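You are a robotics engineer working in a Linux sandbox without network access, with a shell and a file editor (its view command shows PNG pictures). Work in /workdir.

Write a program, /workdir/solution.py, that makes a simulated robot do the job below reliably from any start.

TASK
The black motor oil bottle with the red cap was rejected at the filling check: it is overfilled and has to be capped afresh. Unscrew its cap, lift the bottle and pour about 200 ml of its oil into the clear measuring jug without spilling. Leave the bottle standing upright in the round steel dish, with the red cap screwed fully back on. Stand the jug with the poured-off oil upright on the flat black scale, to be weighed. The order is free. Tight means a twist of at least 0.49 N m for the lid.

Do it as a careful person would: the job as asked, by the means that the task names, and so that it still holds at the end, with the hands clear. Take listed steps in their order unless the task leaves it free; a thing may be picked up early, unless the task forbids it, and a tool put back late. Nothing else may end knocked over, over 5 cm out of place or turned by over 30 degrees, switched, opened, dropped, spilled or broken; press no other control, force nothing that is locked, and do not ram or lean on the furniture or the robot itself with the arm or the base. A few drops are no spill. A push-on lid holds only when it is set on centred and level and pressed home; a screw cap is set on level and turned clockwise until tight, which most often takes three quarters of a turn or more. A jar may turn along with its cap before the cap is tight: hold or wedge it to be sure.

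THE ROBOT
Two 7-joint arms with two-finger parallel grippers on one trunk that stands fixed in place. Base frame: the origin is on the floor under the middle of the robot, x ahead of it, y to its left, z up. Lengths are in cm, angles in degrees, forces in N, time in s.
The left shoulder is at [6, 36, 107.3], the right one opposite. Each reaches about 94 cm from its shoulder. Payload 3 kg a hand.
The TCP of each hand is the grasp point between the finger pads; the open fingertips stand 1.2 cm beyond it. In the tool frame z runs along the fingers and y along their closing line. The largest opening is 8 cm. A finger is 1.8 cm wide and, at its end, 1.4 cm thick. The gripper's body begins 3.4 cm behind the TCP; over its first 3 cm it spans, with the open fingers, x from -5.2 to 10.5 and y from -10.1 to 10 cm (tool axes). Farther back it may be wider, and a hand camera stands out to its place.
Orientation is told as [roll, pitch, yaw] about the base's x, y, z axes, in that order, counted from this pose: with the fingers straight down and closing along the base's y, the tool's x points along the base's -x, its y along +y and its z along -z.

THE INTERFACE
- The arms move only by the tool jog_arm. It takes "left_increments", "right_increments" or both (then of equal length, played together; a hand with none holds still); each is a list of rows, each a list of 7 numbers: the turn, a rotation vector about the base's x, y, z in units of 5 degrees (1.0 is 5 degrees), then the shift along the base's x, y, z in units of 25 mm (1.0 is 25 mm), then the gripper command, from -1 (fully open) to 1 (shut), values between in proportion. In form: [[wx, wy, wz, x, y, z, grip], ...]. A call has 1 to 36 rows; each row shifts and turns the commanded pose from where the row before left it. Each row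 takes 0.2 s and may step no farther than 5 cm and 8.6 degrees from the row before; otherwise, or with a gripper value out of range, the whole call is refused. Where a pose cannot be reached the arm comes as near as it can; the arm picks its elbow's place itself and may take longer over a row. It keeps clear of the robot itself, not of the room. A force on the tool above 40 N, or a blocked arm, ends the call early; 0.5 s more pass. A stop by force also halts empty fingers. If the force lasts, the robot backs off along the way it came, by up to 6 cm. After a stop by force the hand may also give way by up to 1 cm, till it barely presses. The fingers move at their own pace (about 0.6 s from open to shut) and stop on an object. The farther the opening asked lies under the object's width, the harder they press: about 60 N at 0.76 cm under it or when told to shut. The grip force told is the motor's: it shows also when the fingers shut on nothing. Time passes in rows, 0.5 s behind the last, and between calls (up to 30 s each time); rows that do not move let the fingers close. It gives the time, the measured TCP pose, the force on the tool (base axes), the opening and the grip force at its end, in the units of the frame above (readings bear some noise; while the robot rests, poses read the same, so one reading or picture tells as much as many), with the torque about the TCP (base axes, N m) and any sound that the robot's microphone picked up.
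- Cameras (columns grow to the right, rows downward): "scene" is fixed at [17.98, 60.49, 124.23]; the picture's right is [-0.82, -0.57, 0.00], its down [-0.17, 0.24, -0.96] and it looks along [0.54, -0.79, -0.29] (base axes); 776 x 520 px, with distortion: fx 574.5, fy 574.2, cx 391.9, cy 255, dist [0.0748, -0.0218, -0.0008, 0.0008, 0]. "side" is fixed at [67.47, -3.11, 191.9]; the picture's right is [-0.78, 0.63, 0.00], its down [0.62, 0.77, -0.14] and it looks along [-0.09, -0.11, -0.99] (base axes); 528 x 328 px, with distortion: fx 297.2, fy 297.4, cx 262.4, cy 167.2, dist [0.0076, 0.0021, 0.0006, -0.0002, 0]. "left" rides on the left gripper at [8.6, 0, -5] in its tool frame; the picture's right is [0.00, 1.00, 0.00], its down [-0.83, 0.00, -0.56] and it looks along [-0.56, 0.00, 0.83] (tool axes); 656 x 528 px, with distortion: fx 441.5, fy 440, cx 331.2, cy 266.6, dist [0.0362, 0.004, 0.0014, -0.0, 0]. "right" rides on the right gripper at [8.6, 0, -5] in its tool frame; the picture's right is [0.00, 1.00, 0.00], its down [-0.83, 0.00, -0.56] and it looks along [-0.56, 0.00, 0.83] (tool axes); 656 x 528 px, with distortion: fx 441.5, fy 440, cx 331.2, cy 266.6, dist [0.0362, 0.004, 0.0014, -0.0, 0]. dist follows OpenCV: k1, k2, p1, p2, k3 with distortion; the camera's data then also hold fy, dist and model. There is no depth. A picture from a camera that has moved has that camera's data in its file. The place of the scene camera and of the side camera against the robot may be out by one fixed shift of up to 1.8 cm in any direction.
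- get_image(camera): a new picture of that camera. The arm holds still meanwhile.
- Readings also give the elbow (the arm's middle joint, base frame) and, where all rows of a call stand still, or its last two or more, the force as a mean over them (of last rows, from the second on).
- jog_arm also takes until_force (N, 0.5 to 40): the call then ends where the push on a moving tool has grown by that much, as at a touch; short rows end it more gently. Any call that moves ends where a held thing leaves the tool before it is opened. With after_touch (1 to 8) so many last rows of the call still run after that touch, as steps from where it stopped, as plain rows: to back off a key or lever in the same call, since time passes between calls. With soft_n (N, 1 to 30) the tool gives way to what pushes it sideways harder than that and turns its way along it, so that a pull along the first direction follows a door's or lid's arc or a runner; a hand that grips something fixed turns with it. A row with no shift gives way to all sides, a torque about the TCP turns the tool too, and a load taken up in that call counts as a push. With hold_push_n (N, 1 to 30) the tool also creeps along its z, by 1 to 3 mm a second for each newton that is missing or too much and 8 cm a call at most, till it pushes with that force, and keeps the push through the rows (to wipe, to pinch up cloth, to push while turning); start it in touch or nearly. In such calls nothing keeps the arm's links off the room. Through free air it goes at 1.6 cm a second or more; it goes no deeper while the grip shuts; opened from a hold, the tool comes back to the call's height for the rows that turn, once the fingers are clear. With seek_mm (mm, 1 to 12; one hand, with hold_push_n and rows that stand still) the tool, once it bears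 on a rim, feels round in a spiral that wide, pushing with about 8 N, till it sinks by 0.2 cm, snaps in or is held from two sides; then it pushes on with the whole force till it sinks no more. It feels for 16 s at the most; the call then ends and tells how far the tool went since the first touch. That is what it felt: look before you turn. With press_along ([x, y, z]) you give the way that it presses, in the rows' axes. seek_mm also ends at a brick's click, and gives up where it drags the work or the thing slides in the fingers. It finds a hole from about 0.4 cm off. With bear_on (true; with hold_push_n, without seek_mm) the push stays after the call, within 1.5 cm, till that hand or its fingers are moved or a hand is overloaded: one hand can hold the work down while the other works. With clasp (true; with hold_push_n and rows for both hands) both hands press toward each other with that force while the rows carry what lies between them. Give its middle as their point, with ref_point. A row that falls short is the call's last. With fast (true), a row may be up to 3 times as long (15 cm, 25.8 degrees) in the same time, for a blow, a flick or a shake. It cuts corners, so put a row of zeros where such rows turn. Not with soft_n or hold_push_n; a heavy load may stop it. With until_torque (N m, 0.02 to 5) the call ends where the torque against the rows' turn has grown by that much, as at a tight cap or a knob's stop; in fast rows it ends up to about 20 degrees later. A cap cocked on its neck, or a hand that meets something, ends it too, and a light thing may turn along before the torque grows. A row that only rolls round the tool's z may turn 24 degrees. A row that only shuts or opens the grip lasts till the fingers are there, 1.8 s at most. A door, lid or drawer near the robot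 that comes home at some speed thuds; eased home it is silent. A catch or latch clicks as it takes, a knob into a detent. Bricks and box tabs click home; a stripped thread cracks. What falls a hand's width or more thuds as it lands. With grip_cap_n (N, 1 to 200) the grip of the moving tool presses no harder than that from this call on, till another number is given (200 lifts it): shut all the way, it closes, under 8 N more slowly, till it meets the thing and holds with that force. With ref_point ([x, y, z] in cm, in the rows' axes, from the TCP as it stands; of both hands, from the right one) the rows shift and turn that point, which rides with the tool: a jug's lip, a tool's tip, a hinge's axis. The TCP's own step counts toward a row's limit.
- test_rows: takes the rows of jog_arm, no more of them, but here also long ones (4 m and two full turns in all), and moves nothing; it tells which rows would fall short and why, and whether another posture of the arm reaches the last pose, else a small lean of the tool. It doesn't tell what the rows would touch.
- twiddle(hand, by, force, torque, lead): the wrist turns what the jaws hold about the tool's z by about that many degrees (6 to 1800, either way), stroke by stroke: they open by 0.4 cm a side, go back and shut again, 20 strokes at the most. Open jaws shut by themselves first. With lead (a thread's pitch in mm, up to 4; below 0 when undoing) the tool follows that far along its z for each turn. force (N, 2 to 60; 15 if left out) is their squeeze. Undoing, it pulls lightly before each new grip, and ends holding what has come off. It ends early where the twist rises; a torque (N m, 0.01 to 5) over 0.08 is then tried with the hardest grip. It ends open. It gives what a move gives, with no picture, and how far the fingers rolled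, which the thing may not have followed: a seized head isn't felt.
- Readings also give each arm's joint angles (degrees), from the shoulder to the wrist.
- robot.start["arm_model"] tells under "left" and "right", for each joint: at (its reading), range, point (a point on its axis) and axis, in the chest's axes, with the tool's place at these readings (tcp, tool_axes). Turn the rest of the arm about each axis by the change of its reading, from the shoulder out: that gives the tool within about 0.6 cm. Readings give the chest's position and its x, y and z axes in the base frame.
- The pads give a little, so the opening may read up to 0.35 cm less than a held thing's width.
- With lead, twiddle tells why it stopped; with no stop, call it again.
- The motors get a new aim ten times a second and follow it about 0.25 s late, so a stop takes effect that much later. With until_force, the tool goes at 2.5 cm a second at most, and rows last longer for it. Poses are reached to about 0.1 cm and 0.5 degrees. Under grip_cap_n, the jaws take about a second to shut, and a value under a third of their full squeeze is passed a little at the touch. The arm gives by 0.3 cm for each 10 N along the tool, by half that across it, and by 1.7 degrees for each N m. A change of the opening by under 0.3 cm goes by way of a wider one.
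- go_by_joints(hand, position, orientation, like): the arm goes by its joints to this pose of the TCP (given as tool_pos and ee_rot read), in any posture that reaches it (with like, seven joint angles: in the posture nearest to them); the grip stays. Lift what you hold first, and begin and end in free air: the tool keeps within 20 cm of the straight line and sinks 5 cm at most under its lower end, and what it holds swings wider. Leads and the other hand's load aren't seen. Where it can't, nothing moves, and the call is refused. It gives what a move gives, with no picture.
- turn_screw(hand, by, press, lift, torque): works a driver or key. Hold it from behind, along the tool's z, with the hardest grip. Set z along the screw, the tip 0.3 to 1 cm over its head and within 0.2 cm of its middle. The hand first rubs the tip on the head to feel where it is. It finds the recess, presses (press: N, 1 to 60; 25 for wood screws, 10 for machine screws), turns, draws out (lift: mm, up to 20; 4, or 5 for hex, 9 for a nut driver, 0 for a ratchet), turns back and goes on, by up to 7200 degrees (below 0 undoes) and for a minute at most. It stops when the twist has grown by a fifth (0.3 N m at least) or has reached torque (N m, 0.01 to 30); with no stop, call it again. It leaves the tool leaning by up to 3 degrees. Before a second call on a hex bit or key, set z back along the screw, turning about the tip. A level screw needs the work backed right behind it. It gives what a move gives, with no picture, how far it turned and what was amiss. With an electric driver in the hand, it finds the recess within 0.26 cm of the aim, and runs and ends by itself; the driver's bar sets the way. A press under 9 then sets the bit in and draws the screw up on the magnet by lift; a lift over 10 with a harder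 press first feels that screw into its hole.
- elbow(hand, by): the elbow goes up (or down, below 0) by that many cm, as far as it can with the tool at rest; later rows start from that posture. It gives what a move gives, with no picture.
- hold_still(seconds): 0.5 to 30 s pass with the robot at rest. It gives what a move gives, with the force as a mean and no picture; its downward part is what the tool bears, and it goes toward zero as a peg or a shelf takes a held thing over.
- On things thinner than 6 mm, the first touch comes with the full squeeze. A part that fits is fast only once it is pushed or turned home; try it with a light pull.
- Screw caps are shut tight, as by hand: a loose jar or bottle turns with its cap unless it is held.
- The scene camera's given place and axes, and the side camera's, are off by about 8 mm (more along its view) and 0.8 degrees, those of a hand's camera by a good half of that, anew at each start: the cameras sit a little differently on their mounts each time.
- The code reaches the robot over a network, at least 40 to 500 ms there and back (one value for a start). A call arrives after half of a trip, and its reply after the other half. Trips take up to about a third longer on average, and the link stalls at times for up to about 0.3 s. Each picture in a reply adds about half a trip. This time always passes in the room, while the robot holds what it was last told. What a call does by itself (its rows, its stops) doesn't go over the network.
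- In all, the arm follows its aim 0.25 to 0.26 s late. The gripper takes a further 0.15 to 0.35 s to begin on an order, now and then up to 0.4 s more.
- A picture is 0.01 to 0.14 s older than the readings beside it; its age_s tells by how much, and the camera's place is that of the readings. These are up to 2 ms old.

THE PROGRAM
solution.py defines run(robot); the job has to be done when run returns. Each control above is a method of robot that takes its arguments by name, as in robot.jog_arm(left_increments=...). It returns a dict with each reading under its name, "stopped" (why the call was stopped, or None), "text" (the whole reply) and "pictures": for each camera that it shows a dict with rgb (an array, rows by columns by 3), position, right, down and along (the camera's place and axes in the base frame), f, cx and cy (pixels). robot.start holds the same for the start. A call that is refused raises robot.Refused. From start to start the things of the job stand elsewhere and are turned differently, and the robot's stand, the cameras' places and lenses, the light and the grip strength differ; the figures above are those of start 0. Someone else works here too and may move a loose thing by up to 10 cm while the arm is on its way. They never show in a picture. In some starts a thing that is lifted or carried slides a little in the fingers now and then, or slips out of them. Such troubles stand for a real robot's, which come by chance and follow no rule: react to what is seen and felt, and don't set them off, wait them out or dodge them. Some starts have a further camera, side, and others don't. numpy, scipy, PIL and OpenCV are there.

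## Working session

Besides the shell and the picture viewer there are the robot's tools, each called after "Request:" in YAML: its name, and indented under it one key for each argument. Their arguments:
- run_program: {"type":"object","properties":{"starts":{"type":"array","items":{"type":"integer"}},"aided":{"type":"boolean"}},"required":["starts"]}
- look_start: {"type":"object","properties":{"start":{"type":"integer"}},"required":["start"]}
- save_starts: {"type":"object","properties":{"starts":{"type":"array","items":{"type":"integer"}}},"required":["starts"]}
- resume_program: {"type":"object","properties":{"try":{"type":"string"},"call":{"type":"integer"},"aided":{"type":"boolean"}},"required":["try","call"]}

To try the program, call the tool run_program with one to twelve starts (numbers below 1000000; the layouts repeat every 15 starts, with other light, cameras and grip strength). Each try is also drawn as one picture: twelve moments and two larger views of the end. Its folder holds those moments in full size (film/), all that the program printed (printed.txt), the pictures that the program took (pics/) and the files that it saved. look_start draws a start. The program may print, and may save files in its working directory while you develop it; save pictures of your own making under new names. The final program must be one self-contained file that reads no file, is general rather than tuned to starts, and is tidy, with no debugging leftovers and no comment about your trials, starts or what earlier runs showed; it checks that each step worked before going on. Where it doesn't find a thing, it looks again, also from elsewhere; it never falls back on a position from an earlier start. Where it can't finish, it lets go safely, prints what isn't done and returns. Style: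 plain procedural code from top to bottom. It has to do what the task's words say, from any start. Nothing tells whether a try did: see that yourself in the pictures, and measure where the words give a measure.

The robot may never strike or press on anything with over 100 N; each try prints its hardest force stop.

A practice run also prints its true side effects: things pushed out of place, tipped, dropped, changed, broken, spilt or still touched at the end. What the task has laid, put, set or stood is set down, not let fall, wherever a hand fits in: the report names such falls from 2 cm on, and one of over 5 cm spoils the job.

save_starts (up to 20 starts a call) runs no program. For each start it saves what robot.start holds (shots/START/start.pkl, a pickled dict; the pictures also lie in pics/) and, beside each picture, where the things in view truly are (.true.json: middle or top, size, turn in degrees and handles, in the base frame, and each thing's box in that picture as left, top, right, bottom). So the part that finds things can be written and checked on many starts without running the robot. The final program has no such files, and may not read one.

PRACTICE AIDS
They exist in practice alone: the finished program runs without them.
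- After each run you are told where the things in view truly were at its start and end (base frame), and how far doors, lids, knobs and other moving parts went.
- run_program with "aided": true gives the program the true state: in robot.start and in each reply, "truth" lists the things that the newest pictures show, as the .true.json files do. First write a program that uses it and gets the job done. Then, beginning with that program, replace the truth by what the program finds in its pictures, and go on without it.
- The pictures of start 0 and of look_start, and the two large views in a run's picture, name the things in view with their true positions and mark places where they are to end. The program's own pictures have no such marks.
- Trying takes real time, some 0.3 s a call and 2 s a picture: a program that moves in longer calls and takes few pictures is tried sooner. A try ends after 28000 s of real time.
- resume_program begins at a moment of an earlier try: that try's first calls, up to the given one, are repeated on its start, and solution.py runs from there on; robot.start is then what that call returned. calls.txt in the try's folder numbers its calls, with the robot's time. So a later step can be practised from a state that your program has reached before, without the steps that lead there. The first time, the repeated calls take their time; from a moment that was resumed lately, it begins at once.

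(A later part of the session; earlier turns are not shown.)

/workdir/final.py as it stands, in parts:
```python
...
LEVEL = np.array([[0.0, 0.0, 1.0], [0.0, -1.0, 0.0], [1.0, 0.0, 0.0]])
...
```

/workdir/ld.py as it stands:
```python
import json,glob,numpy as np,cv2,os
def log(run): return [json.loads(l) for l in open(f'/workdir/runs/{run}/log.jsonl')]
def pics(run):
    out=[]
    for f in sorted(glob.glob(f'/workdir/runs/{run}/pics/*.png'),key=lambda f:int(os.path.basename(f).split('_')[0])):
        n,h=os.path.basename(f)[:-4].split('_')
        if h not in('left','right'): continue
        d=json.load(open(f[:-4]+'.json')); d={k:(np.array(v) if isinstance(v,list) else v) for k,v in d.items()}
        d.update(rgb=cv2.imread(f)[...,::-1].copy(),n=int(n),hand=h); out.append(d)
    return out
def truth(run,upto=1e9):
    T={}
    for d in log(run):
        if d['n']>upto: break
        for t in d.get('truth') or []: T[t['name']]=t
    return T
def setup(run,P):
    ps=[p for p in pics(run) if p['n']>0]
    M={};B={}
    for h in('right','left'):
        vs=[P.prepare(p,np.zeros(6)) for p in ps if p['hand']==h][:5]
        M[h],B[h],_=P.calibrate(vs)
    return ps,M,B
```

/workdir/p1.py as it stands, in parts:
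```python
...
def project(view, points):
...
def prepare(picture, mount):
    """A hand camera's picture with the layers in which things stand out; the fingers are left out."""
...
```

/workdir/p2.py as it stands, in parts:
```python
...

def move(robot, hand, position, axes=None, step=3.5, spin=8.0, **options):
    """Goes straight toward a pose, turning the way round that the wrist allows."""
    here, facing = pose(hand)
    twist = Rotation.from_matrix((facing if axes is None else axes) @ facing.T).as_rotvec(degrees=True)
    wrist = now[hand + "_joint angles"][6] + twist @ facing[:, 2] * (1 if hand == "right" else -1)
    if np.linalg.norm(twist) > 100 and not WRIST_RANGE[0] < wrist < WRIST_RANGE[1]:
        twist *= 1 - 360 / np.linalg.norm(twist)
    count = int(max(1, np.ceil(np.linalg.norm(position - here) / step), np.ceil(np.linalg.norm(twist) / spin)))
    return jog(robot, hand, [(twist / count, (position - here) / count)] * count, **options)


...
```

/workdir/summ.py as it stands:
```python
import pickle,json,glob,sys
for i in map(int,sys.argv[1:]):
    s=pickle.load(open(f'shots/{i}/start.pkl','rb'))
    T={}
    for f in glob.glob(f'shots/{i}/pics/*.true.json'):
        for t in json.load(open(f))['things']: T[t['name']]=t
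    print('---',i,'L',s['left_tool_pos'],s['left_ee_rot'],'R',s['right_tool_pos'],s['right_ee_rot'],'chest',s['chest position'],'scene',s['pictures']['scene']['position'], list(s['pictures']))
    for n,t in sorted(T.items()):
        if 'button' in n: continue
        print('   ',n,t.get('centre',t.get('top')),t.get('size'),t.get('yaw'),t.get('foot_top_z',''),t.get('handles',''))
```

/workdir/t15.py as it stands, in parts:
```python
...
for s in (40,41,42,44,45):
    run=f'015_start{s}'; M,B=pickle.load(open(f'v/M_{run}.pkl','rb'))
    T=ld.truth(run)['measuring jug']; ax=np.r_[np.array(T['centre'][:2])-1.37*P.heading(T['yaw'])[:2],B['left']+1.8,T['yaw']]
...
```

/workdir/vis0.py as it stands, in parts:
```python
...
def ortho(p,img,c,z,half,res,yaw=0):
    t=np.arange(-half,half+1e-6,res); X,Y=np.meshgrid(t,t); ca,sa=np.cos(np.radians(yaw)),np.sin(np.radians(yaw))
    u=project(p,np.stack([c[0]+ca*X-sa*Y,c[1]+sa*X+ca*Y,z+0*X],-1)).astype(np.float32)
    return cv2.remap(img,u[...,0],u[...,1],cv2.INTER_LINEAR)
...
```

View /workdir/v/drop.png

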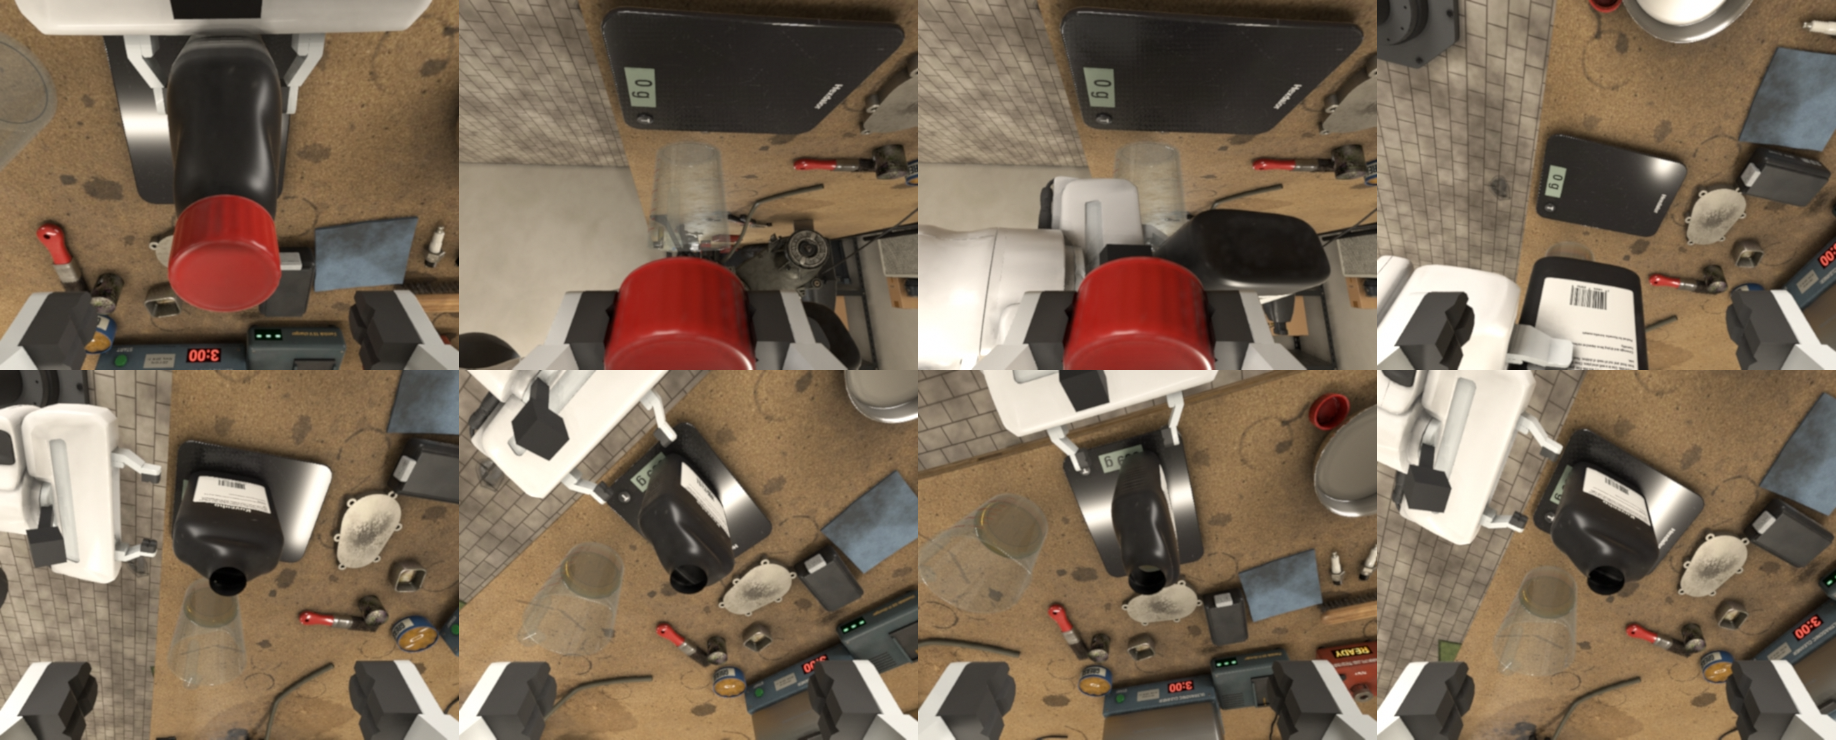

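```bash
cd /workdir && python - <<'EOF'
import ld,numpy as np
for s in (108,110):
    L=[d for d in ld.log(f'016_start{s}') if 'time_s' in d]
    t=np.array([d['time_s'] for d in L]); c=np.array([d['clock'] for d in L])
    g=np.arange(0,t[-1]+30,30); print(s,[int(x) for x in np.diff(np.interp(g,t,c))])
EOF
for s in 108 110 111; do grep "poured\|tight\|lever\|confirm jug\|TROUBLE\|down\|touch\|seek" runs/016_start$s/notes.txt | cut -c1-100 | tr '\n' ';'; echo; echo; done; nproc; uptime; cat kin.py
```

```text
108 [72, 73, 74, 157, 172, 104, 473, 1532, 145, 143, 110, 195, 182, 98, 84, 93, 73, 99, 54]
110 [74, 77, 99, 169, 159, 119, 1131, 666, 139, 121, 179, 174, 70, 99, 75, 107, 87, 16]
t192 confirm jug [-0.41  0.87  0.    0.  ] [0.55 0.58];t199 confirm jug [-0.3   0.75  0.    0.  ] [0.31 0.32];t199 lever  [-0.18] ;t268 poured  [  8.36   1.77 207.39] ;t349 touch  [ 0.01 -0.    2.05] ;t350 touch  [-0.05  0.02  2.04] ;t357 seek  [-0.14  0.21  0.5 ] ;t374 tight  [237.5   71.6    4.48 103.6   11.     0.64   0.74   0.71] ;t469 dish down  [-0.01] ;t511 confirm jug [-0.24 -0.07  0.    0.  ] [0.34 0.35];t537 jug down  [-0.09] ;t559 confirm jug [-0.01  0.31  0.    0.  ] [0.8  0.81];

t179 confirm jug [-0.15  0.45  0.    0.  ] [0.5  0.54];t185 confirm jug [-0.02  0.39  0.    0.  ] [0.23 0.24];t185 lever  [-0.11] ;t248 poured  [  8.37   1.73 202.7 ] ;t323 touch  [ 0.06 -0.06  2.07] ;t324 touch  [ 0.08 -0.03  2.07] ;t332 seek  [-0.09  0.19  0.49] ;t347 tight  [238.9   71.69   4.74 103.59  11.     0.68   0.68   0.74] ;t424 dish down  [-0.14] ;t462 confirm jug [0.02 0.43 0.   0.  ] [0.37 0.35];t489 jug down  [-0.18] ;t510 confirm jug [-0.12  0.58  0.    0.  ] [0.7  0.71];

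t180 confirm jug [-0.11  0.8   0.    0.  ] [0.56 0.56];t186 confirm jug [-0.05  0.76  0.    0.  ] [0.29 0.31];t186 lever  [-0.16] ;t247 poured  [  8.34   1.69 198.02] ;t319 touch  [ 0.12 -0.03  2.01] ;t320 touch  [ 0.09 -0.03  2.02] ;t328 seek  [-0.03  0.24  0.45] ;t342 tight  [238.1   73.7    5.82 103.56  11.     0.67   0.72   0.77] ;t407 dish down  [0.03] ;t441 confirm jug [0.17 0.4  0.   0.  ] [0.42 0.4 ];t464 jug down  [0.15] ;t484 confirm jug [-0.17  0.32  0.    0.  ] [0.84 0.84];

2
 21:48:10 up  8:46,  0 users,  load average: 0.00, 0.00, 0.00
import pickle,numpy as np
from scipy.spatial.transform import Rotation as Rot
from scipy.optimize import least_squares
S=pickle.load(open('/workdir/shots/0/start.pkl','rb'))
CH=np.array([0,0,107.3])
def fk(h,q,allp=False):
    m=S['arm_model'][h]; R=np.eye(3); t=np.zeros(3); pts=[]
    for a,p,q0,qi in zip(m['axis'],m['point'],m['at'],q):
        a=np.array(a);p=np.array(p); pts.append(R@p+t+CH)
        r=Rot.from_rotvec(a/np.linalg.norm(a)*np.radians(qi-q0)).as_matrix()
        t=R@(p-r@p)+t; R=R@r
    out=(R@np.array(m['tcp'])+t+CH, R@np.array(m['tool_axes']).T)
    return out+(pts,) if allp else out
def ik(h,p,R,q0,w=0.002):
    rg=np.array(S['arm_model'][h]['range']); q0=np.clip(q0,rg[:,0]+4,rg[:,1]-4)
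    def f(q):
        pp,RR=fk(h,q)
        return np.r_[pp-p,30*Rot.from_matrix(RR@R.T).as_rotvec(),w*(q-q0)]
    s=least_squares(f,q0,bounds=(rg[:,0]+3,rg[:,1]-3))
    return s.x,np.linalg.norm(s.fun[:6])
def side(yaw=0,roll=0,up=True,pitch=0):
    R=np.array([[0,0,1],[0,-1,0],[1,0,0.]]).T if up else np.array([[0,0,-1],[0,1,0],[1,0,0.]]).T
    return Rot.from_euler('z',yaw,degrees=True).as_matrix()@Rot.from_euler('y',pitch,degrees=True).as_matrix()@Rot.from_euler('x',roll,degrees=True).as_matrix()@R
if __name__=='__main__':
    np.set_printoptions(precision=0,suppress=True,linewidth=150)
    rng=np.random.default_rng(0)
    for h in ('right','left'):
      rg=np.array(S['arm_model'][h]['range'])
      for p in ([69,5,92],[74,5,92],[69,10,92],[74,15,92],[55,0,92]):
        sols=[]
        for k in range(25):
            q,e=ik(h,np.array(p),side(),rng.uniform(rg[:,0],rg[:,1])*np.array([.5,.5,.5,1,1,1,1]),w=1e-4)
            if e<0.05:
                mg=np.minimum(q-rg[:,0],rg[:,1]-q).min()
                sols.append((mg,q))
        sols.sort(key=lambda s:-s[0])
        print(h,p,len(sols))
        for mg,q in sols[:4]: print('   ',round(mg),q,'elbow',fk(h,q,True)[2][3],'wrist',fk(h,q,True)[2][5])
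```

```bash
cd /workdir && python - <<'EOF'
import ld,cv2,numpy as np
ims=[ld.pics(f'016_start{s}')[-1]['rgb'][:400,100:560] for s in (108,110,111)]
ps=ld.pics('016_start109'); p=[p for p in ps if p['n']==222][0]
ims.append(cv2.resize(p['rgb'][0:133,503:656],(460,400),interpolation=cv2.INTER_CUBIC))
cv2.imwrite('v/final.png',np.hstack(ims)[...,::-1])
EOF
```

```text
(no output)
```

View /workdir/v/final.png

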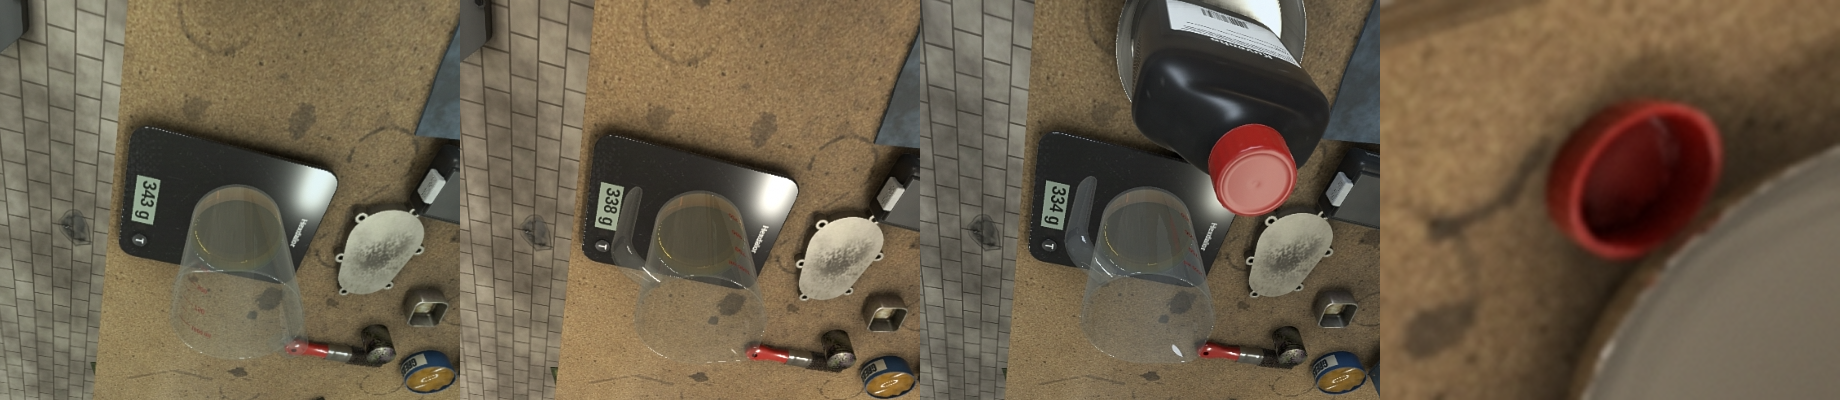

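```bash
cd /workdir && for s in 43 46; do grep -n "TROUBLE\|MOVED\|SOUND" runs/015_start$s/notes.txt | cut -c1-150 | head -12; echo; done; python summ.py 0 1 2 3 4 5 6 7 8 9 10 11 12 13 14 2>/dev/null | cut -c1-200 | head -30; python - <<'EOF'
import json,glob
T={}
for f in glob.glob('/workdir/shots/0/pics/*.true.json'):
    for t in json.load(open(f))['things']: T[t['name']]=t
for n,t in T.items(): print(n,t.get('centre') or t.get('top'),t.get('size'))
EOF
```

```text
25:t200 TROUBLE the controller broke the call off; the robot may have moved  [] 
28:      [101 t239] MOVED motor oil bottle right [1.2  0.16 5.91] yaw 0.0 tilt 0 [0.26 0.18 3.12]
36:      [130 t286] MOVED motor oil bottle right [-0.63  0.02  2.47] yaw -1.0 tilt 0 [-1.53  0.07 -0.3 ]
37:t286 TROUBLE the bottle has not come up with the hand  [] 
40:      [143 t308] MOVED motor oil bottle right [-0.62  0.06  5.58] yaw 0.0 tilt 0 [0.01 0.05 3.11]
49:t385 TROUBLE the jug is no longer where it was  [] 
52:      [192 t416] MOVED motor oil bottle right [ 0.96 -0.03  5.84] yaw -1.0 tilt 0 [ 0.15 -0.06  3.1 ]
60:      [222 t466] MOVED motor oil bottle right [-0.41 -0.    3.16] yaw -1.0 tilt 10 [-1.29 -0.03  0.55]
62:t496 TROUBLE the jug is no longer where it was  [] 
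64:      [237 t518] MOVED motor oil bottle right [-0.96 -0.07  2.42] yaw -1.0 tilt 0 [-0.56 -0.07 -0.74]
66:      [241 t525] MOVED motor oil bottle right [-0.75 -0.1   5.35] yaw -1.0 tilt 0 [ 0.22 -0.03  2.93]
74:      [272 t595] MOVED motor oil bottle right [0.8  0.05 2.75] yaw -1.0 tilt 3 [-0.33  0.04  0.17]

25:t223 TROUBLE the controller broke the call off; the robot may have moved  [] 
27:      [97 t256] MOVED motor oil bottle right [0.65 0.12 2.73] yaw 2.0 tilt 0 [-0.43  0.03  0.06]
29:      [101 t264] MOVED motor oil bottle right [0.83 0.12 5.62] yaw 2.0 tilt 0 [ 0.18 -0.01  2.89]
38:t352 TROUBLE the jug is no longer where it was  [] 
41:      [150 t387] MOVED motor oil bottle right [0.91 0.11 5.6 ] yaw 6.0 tilt 0 [ 0.02 -0.07  3.06]
50:t475 TROUBLE the jug is no longer where it was  [] 
53:      [201 t513] MOVED motor oil bottle right [1.26 0.05 5.47] yaw 7.0 tilt 0 [ 0.27 -0.06  3.03]
63:t610 TROUBLE the jug is no longer where it was  [] 
66:      [255 t648] MOVED motor oil bottle right [1.05 0.03 5.56] yaw 10.0 tilt 0 [ 0.05 -0.04  2.83]
74:      [283 t699] MOVED motor oil bottle right [-0.76  0.03  2.67] yaw 15.0 tilt 0 [-1.5  -0.07  0.17]
75:t701 TROUBLE the bottle has not come up with the hand  [] 
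78:      [297 t725] MOVED motor oil bottle right [-0.73  0.07  5.8 ] yaw 15.0 tilt 0 [0.03 0.04 3.13]

--- 0 L [55.54, 20.68, 117.64] [0.0, 0.0, 0.0] R [48.53, -29.58, 124.62] [0.0, 0.0, 0.0] chest [-0.01, 0.01, 107.3] scene [ 17.98  60.49 124.23] ['scene', 'right', 'left', 'side']
    lid [72.0, 0.0, 103.3] [4.0, 4.0, 2.2] 0.0 [102.2, 104.4] 
    measuring jug [70.4, -39.4, 87.2] [17.3, 12.0, 14.5] -102.0 [80.0, 94.5] [[68.7, -47.3, 88.0]]
    motor oil bottle [72.0, 0.0, 92.9] [11.7, 5.8, 22.3] 0.0 [81.8, 104.1] 
    parts dish [73.5, 19.6, 81.4] [9.4, 9.4] 114.0  
    parts scale [70.0, 0.0, 80.9] [17.0, 22.0, 1.8] -90.0 [80.0, 81.8] 
    parts scale pan [71.8, 0.0, 81.8] [14.6, 14.0] -90.0  
    steel parts dish [73.5, 19.6, 82.1] [15.0, 14.6, 4.2] 114.0 [80.0, 84.2] 
--- 1 L [55.26, 21.08, 118.14] [0.0, 0.0, 0.0] R [49.12, -23.34, 118.03] [0.0, 0.0, 0.0] chest [0.01, -0.01, 107.29] scene [ 67.78 156.93 132.04] ['scene', 'right', 'left', 'side']
    lid [72.0, 10.0, 103.3] [4.0, 4.0, 2.2] 0.0 [102.2, 104.4] 
    measuring jug [64.7, -36.0, 87.2] [17.3, 12.0, 14.5] 72.0 [80.0, 94.5] [[67.2, -28.4, 88.0]]
    motor oil bottle [72.0, 10.0, 92.9] [11.7, 5.8, 22.3] 0.0 [81.8, 104.1] 
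    parts dish [65.7, 30.5, 81.4] [9.4, 9.4] 175.0  
    parts scale [70.0, 10.0, 80.9] [17.0, 22.0, 1.8] -90.0 [80.0, 81.8] 
    parts scale pan [71.8, 10.0, 81.8] [14.6, 14.0] -90.0  
    steel parts dish [65.7, 30.5, 82.1] [15.0, 14.6, 4.2] 175.0 [80.0, 84.2] 
--- 2 L [46.71, 13.1, 124.41] [0.0, 0.0, 0.0] R [57.43, -20.87, 124.97] [0.0, 0.0, 0.0] chest [0.0, -0.0, 107.29] scene [124.72 -52.79 141.27] ['scene', 'right', 'left', 'side']
    lid [72.0, 5.0, 103.3] [4.0, 4.0, 2.2] 0.0 [102.2, 104.4] 
    measuring jug [70.3, -33.1, 87.2] [17.3, 12.0, 14.5] 121.0 [80.0, 94.5] [[66.2, -26.2, 88.0]]
    motor oil bottle [72.0, 5.0, 92.9] [11.7, 5.8, 22.3] 0.0 [81.8, 104.1] 
    parts dish [64.7, 30.2, 81.4] [9.4, 9.4] -154.0  
    parts scale pan [71.8, 5.0, 81.8] [14.6, 14.0] -90.0  
--- 3 L [51.68, 25.95, 122.14] [0.0, 0.0, 0.0] R [52.07, -17.95, 125.21] [0.0, 0.0, 0.0] chest [-0.0, -0.02, 107.31] scene [ 81.18 122.   126.74] ['scene', 'right', 'left']
    lid [72.0, 5.0, 103.3] [4.0, 4.0, 2.2] 0.0 [102.2, 104.4] 
    measuring jug [73.1, -17.8, 87.2] [17.3, 12.0, 14.5] -63.0 [80.0, 94.5] [[76.8, -24.9, 88.0]]
    motor oil bottle [72.0, 5.0, 92.9] [11.7, 5.8, 22.3] 0.0 [81.8, 104.1] 
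    parts dish [64.8, 34.4, 81.4] [9.4, 9.4] -119.0  
    parts scale pan [71.8, 5.0, 81.8] [14.6, 14.0] -90.0  
    steel parts dish [64.8, 34.4, 82.1] [15.0, 14.6, 4.2] -119.0 [80.0, 84.2] 
--- 4 L [50.08, 23.97, 127.55] [0.0, 0.0, 0.0] R [57.54, -23.22, 127.27] [0.0, 0.0, 0.0] chest [-0.0, 0.01, 107.3] scene [ 78.17  85.25 117.84] ['scene', 'right', 'left', 'side']
motor oil bottle [72.0, 0.0, 92.9] [11.7, 5.8, 22.3]
measuring jug [70.4, -39.4, 87.2] [17.3, 12.0, 14.5]
parts dish [73.5, 19.6, 81.4] [9.4, 9.4]
parts scale pan [71.8, 0.0, 81.8] [14.6, 14.0]
lid [72.0, 0.0, 103.3] [4.0, 4.0, 2.2]
steel parts dish [73.5, 19.6, 82.1] [15.0, 14.6, 4.2]
parts scale [70.0, 0.0, 80.9] [17.0, 22.0, 1.8]
parts scale tare button [61.4, -5.5, 81.9] None
```

View /workdir/start0/pics/000_side.png

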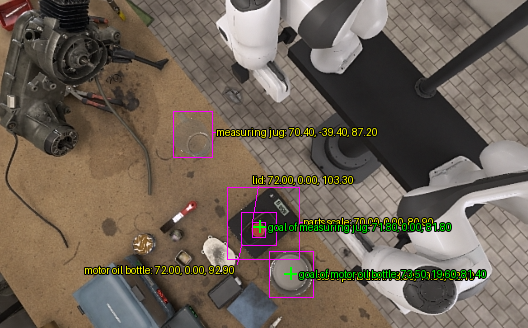

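```bash
cd /workdir && cat > t16.py <<'EOF'
import ld,numpy as np,cv2,sys,pickle
src=open('p1.py').read()+open('p2.py').read(); P=type(sys)('P'); exec(src,P.__dict__)
outs=[]
for run in ('016_start109','016_start110'):
    ps,M,B=ld.setup(run,P); pickle.dump((M,B),open(f'v/M_{run}.pkl','wb'))
    xs=np.arange(105,48,-0.125); ys=np.arange(90,-70,-0.125); X,Y=np.meshgrid(xs,ys,indexing='ij')
    pts=np.c_[X.ravel(),Y.ravel(),np.full(X.size,80.2)]; out=np.zeros(X.shape+(3,),np.uint8); bestd=np.full(X.shape,1e9)
    for p in ps[:10]:
        v=P.prepare(p,M[p['hand']]); uv=P.project(v,pts).reshape(X.shape+(2,)).astype(np.float32)
        ok=cv2.remap(v['free'],uv[...,0],uv[...,1],cv2.INTER_NEAREST)>0
        d=np.linalg.norm(pts-v['position'],axis=1).reshape(X.shape); ok&=(d<bestd)&((pts-v['position'])@v['along']).reshape(X.shape).__gt__(20)
        out[ok]=cv2.remap(p['rgb'],uv[...,0],uv[...,1],cv2.INTER_LINEAR)[ok]; bestd[ok]=d[ok]
    out=out[...,::-1].copy()
    for y in range(-60,90,10): cv2.putText(out,str(y),(int((90-y)*8)-8,450),0,.45,(0,255,255),1); cv2.line(out,(int((90-y)*8),425),(int((90-y)*8),435),(0,255,255))
    for x in range(60,105,10): cv2.putText(out,'-'+str(x),(0,int((105-x)*8)+4),0,.45,(0,255,255),1)
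    outs.append(out)
cv2.imwrite('v/ortho.png',np.vstack(outs))
EOF
python t16.py; python summ.py 0 1 2 3 4 5 6 7 8 9 10 11 12 13 14 | grep "  parts dish\|motor oil" | awk '{printf "%s %s %s ",$3,$4,$5; if ($1=="parts") print ""}'
```

```text
bottle [72.0, 0.0, [73.5, 19.6, 81.4] 
bottle [72.0, 10.0, [65.7, 30.5, 81.4] 
bottle [72.0, 5.0, [64.7, 30.2, 81.4] 
bottle [72.0, 5.0, [64.8, 34.4, 81.4] 
bottle [77.0, 0.0, [74.9, 31.8, 81.4] 
bottle [72.0, 5.0, [65.5, 46.4, 81.4] 
bottle [77.0, 5.0, [76.9, 24.3, 81.4] 
bottle [77.0, 0.0, [74.3, 20.5, 81.4] 
bottle [72.0, 0.0, [67.6, 22.2, 81.4] 
bottle [67.0, 5.0, [64.0, 32.2, 81.4] 
bottle [72.0, 5.0, [72.3, 24.0, 81.4] 
bottle [72.0, 5.0, [63.4, 38.3, 81.4] 
bottle [77.0, 5.0, [70.0, 53.8, 81.4] 
bottle [72.0, 5.0, [67.0, 27.8, 81.4] 
bottle [72.0, 0.0, [70.9, 21.9, 81.4] 
```

View /workdir/v/ortho.png

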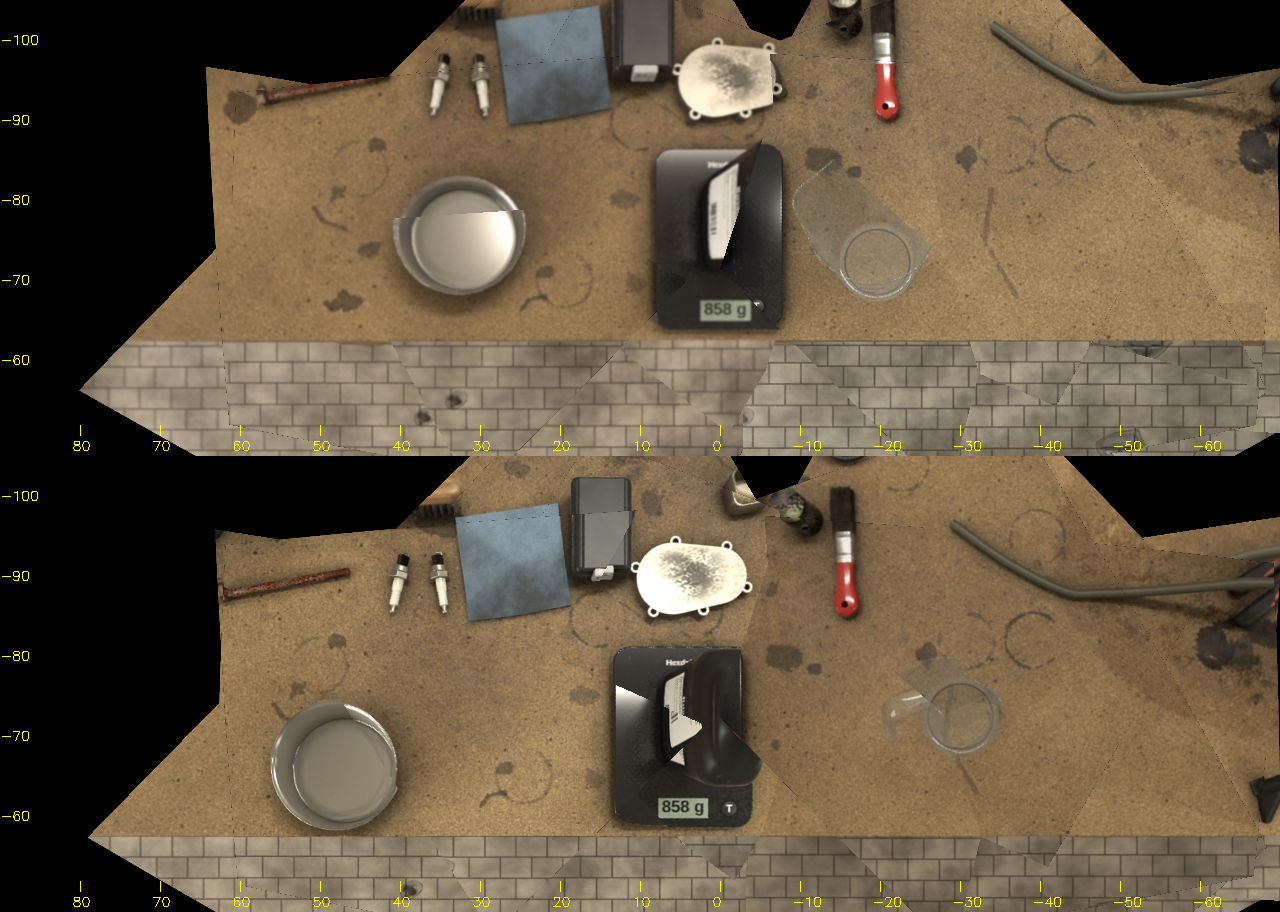

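```bash
cd /workdir && cp final.py v/final_016.py
python - <<'EOF'
import numpy as np,kin
from scipy.spatial.transform import Rotation as R
np.set_printoptions(precision=0,suppress=True,linewidth=150)
DOWN=np.diag([-1.,1,-1]); LEVEL=np.array([[0.0, 0.0, 1.0], [0.0, -1.0, 0.0], [1.0, 0.0, 0.0]])
T=lambda a,b:R.from_euler(a,b,degrees=True).as_matrix()
print(kin.S['arm_model']['left']['range'])
for p in ([71,22],[71,51],[71,62],[66,67],[61,52],[71,27]):
    out=np.degrees(np.arctan2(p[1]-36,p[0]-6))-180
    for lean,z in ((-23,81.6),(-23,88),(55,82.3)):
        q,e=kin.ik('left',np.r_[p,z],T('yz',[lean,out])@DOWN,np.array([0,40,0,80,0,110,-165.]))
        print(p,lean,z,q,'err %.2f'%e)
for p in ([71,62,108],[71,51,108],[66,67,108],[80,10,82],[78,5,83],[75,0,83],[70,-8,82],[84,30,82]):
    q,e=kin.ik('left',np.array(p),T('z',-90)@DOWN,np.array([0,40,0,80,0,110,-80.])); print(p,q,'err %.2f'%e)
for p,yaw in (([62,-36,110],-10),([62,-36,110],-30),([60,-30,110],0),([65,-32,110],0)):
    q,e=kin.ik('right',np.array(p),T('z',yaw)@LEVEL,np.array([64,26,-14,131,-125,71,-15.])); print(p,yaw,q,'err %.2f'%e)
EOF
```

```text
[[-164.0, 164.0], [-99.0, 99.0], [-164.0, 164.0], [6.0, 174.0], [-164.0, 164.0], [-33.0, 179.0], [-209.0, 119.0]]
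[71, 22] -23 81.6 [   8.   54.    6.   72.   -5.   78. -177.] err 0.00
[71, 22] -23 88 [   8.   48.    7.   72.   -5.   84. -178.] err 0.00
[71, 22] 55 82.3 [  12.   43.   -0.  120.   -0.  -30. -180.] err 4.36
[71, 51] -23 81.6 [ -12.   54.   -1.   71.    1.   78. -181.] err 0.00
[71, 51] -23 88 [ -12.   49.   -2.   71.    1.   84. -181.] err 0.00
[71, 51] 55 82.3 [ -13.   43.   -0.  119.   -0.  -30. -180.] err 4.27
[71, 62] -23 81.6 [ -20.   64.   -3.   53.    3.   86. -181.] err 0.00
[71, 62] -23 88 [ -20.   58.   -3.   53.    3.   92. -181.] err 0.00
[71, 62] 55 82.3 [ -22.   47.   -0.  113.   -0.  -30. -180.] err 2.93
[66, 67] -23 81.6 [ -24.   56.   -5.   67.    4.   80. -182.] err 0.00
[66, 67] -23 88 [ -23.   51.   -6.   67.    4.   86. -182.] err 0.00
[66, 67] 55 82.3 [ -27.   44.   -0.  118.   -0.  -30. -180.] err 3.95
[61, 52] -23 81.6 [ -13.   37.   -4.  101.    3.   64. -182.] err 0.00
[61, 52] -23 88 [ -12.   31.   -5.  101.    2.   71. -182.] err 0.00
[61, 52] 55 82.3 [ -16.   31.   -0.  137.   -0.  -30. -180.] err 7.67
[71, 27] -23 81.6 [   4.   52.    5.   75.   -4.   76. -178.] err 0.00
[71, 27] -23 88 [   4.   46.    6.   75.   -4.   82. -178.] err 0.00
[71, 27] 55 82.3 [   8.   42.   -0.  121.   -0.  -30. -180.] err 4.70
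[71, 62, 108] [ -18.   28.   -5.   78.    2.   74. -113.] err 0.00
[71, 51, 108] [ -10.   21.   -3.   89.    1.   70. -104.] err 0.00
[66, 67, 108] [ -21.   23.   -8.   86.    3.   71. -119.] err 0.00
[80, 10, 82] [ 18.  64.   3.  55.  -3.  61. -70.] err 0.00
[78, 5, 83] [ 21.  63.   3.  56.  -3.  62. -65.] err 0.00
[75, 0, 83] [ 25.  61.   4.  59.  -4.  60. -61.] err 0.00
[70, -8, 82] [ 32.  61.   4.  60.  -4.  59. -54.] err 0.00
[84, 30, 82] [  3.  63.   2.  56.  -2.  61. -85.] err 0.00
[62, -36, 110] -10 [  33.  -12.  -29.  146. -161.   48.  -19.] err 0.28
[62, -36, 110] -30 [  42.   -9.  -31.  145. -132.   62.  -34.] err 0.00
[60, -30, 110] 0 [  55.  -20.  -46.  149. -161.   48.  -27.] err 1.82
[65, -32, 110] 0 [  81.  -24.  -73.  140. -161.   47.  -36.] err 2.98
```

```bash
cd /workdir && python - <<'EOF'
import numpy as np,kin
from scipy.spatial.transform import Rotation as R
np.set_printoptions(precision=0,suppress=True,linewidth=150)
DOWN=np.diag([-1.,1,-1]); LEVEL=np.array([[0.0, 0.0, 1.0], [0.0, -1.0, 0.0], [1.0, 0.0, 0.0]])
T=lambda a,b:R.from_euler(a,b,degrees=True).as_matrix()
for p in ([71,22],[71,53],[71,64],[66,72],[61,53]):
    for lean,z in ((-23,81.6),(55,82.3)):
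        q,e=kin.ik('left',np.r_[p,z],T('yz',[lean,-90])@DOWN,np.array([0,50,0,75,0,60,-90.]))
        pts=kin.fk('left',q,True)[2]
        print(p,lean,z,q,'err %.2f'%e,'wrist',pts[5],pts[6])
for p,yaw in (([68,-34,110],-25),([68,-34,110],-35),([70,-36,110],-30)):
    q,e=kin.ik('right',np.array(p),T('z',yaw)@LEVEL,np.array([64,26,-14,131,-125,71,-15.])); print(p,yaw,q,'err %.2f'%e)
EOF
```

```text
[71, 22] -23 81.6 [  -7.   41.   17.  102.   20.   37. -100.] err 0.00 wrist [ 62.  29. 101.] [71. 26. 91.]
[71, 22] 55 82.3 [ 38.  57. -19.  77. -34.  77. -49.] err 0.00 wrist [64.  8. 99.] [71. 14. 88.]
[71, 53] -23 81.6 [ -26.   45.    9.   90.   19.   55. -122.] err 0.00 wrist [ 64.  57. 102.] [71. 57. 91.]
[71, 53] 55 82.3 [ 24.  51. -33.  98. -43.  46. -56.] err 0.00 wrist [64. 39. 98.] [71. 45. 88.]
[71, 64] -23 81.6 [ -33.   54.    7.   74.   16.   65. -127.] err 0.00 wrist [ 64.  67. 103.] [71. 68. 91.]
[71, 64] 55 82.3 [ 19.  56. -41.  95. -39.  36. -63.] err 0.00 wrist [63. 49. 97.] [71. 56. 88.]
[66, 72] -23 81.6 [ -39.   54.    5.   73.   16.   68. -133.] err 0.00 wrist [ 60.  75. 103.] [66. 76. 91.]
[66, 72] 55 82.3 [ 20.  61. -52. 103. -29.  22. -71.] err 0.00 wrist [58. 57. 97.] [66. 64. 88.]
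[61, 53] -23 81.6 [ -27.   32.    6.  114.   25.   47. -132.] err 0.00 wrist [ 54.  56. 103.] [61. 57. 91.]
[61, 53] 55 82.3 [ 19.  36. -26. 119. -63.  47. -40.] err 0.00 wrist [ 55.  40. 100.] [61. 45. 88.]
[68, -34, 110] -25 [  44.    1.  -35.  133. -136.   54.  -29.] err 0.00
[68, -34, 110] -35 [  46.    4.  -33.  131. -122.   60.  -36.] err 0.00
[70, -36, 110] -30 [  43.    6.  -36.  129. -131.   53.  -31.] err 0.00
```

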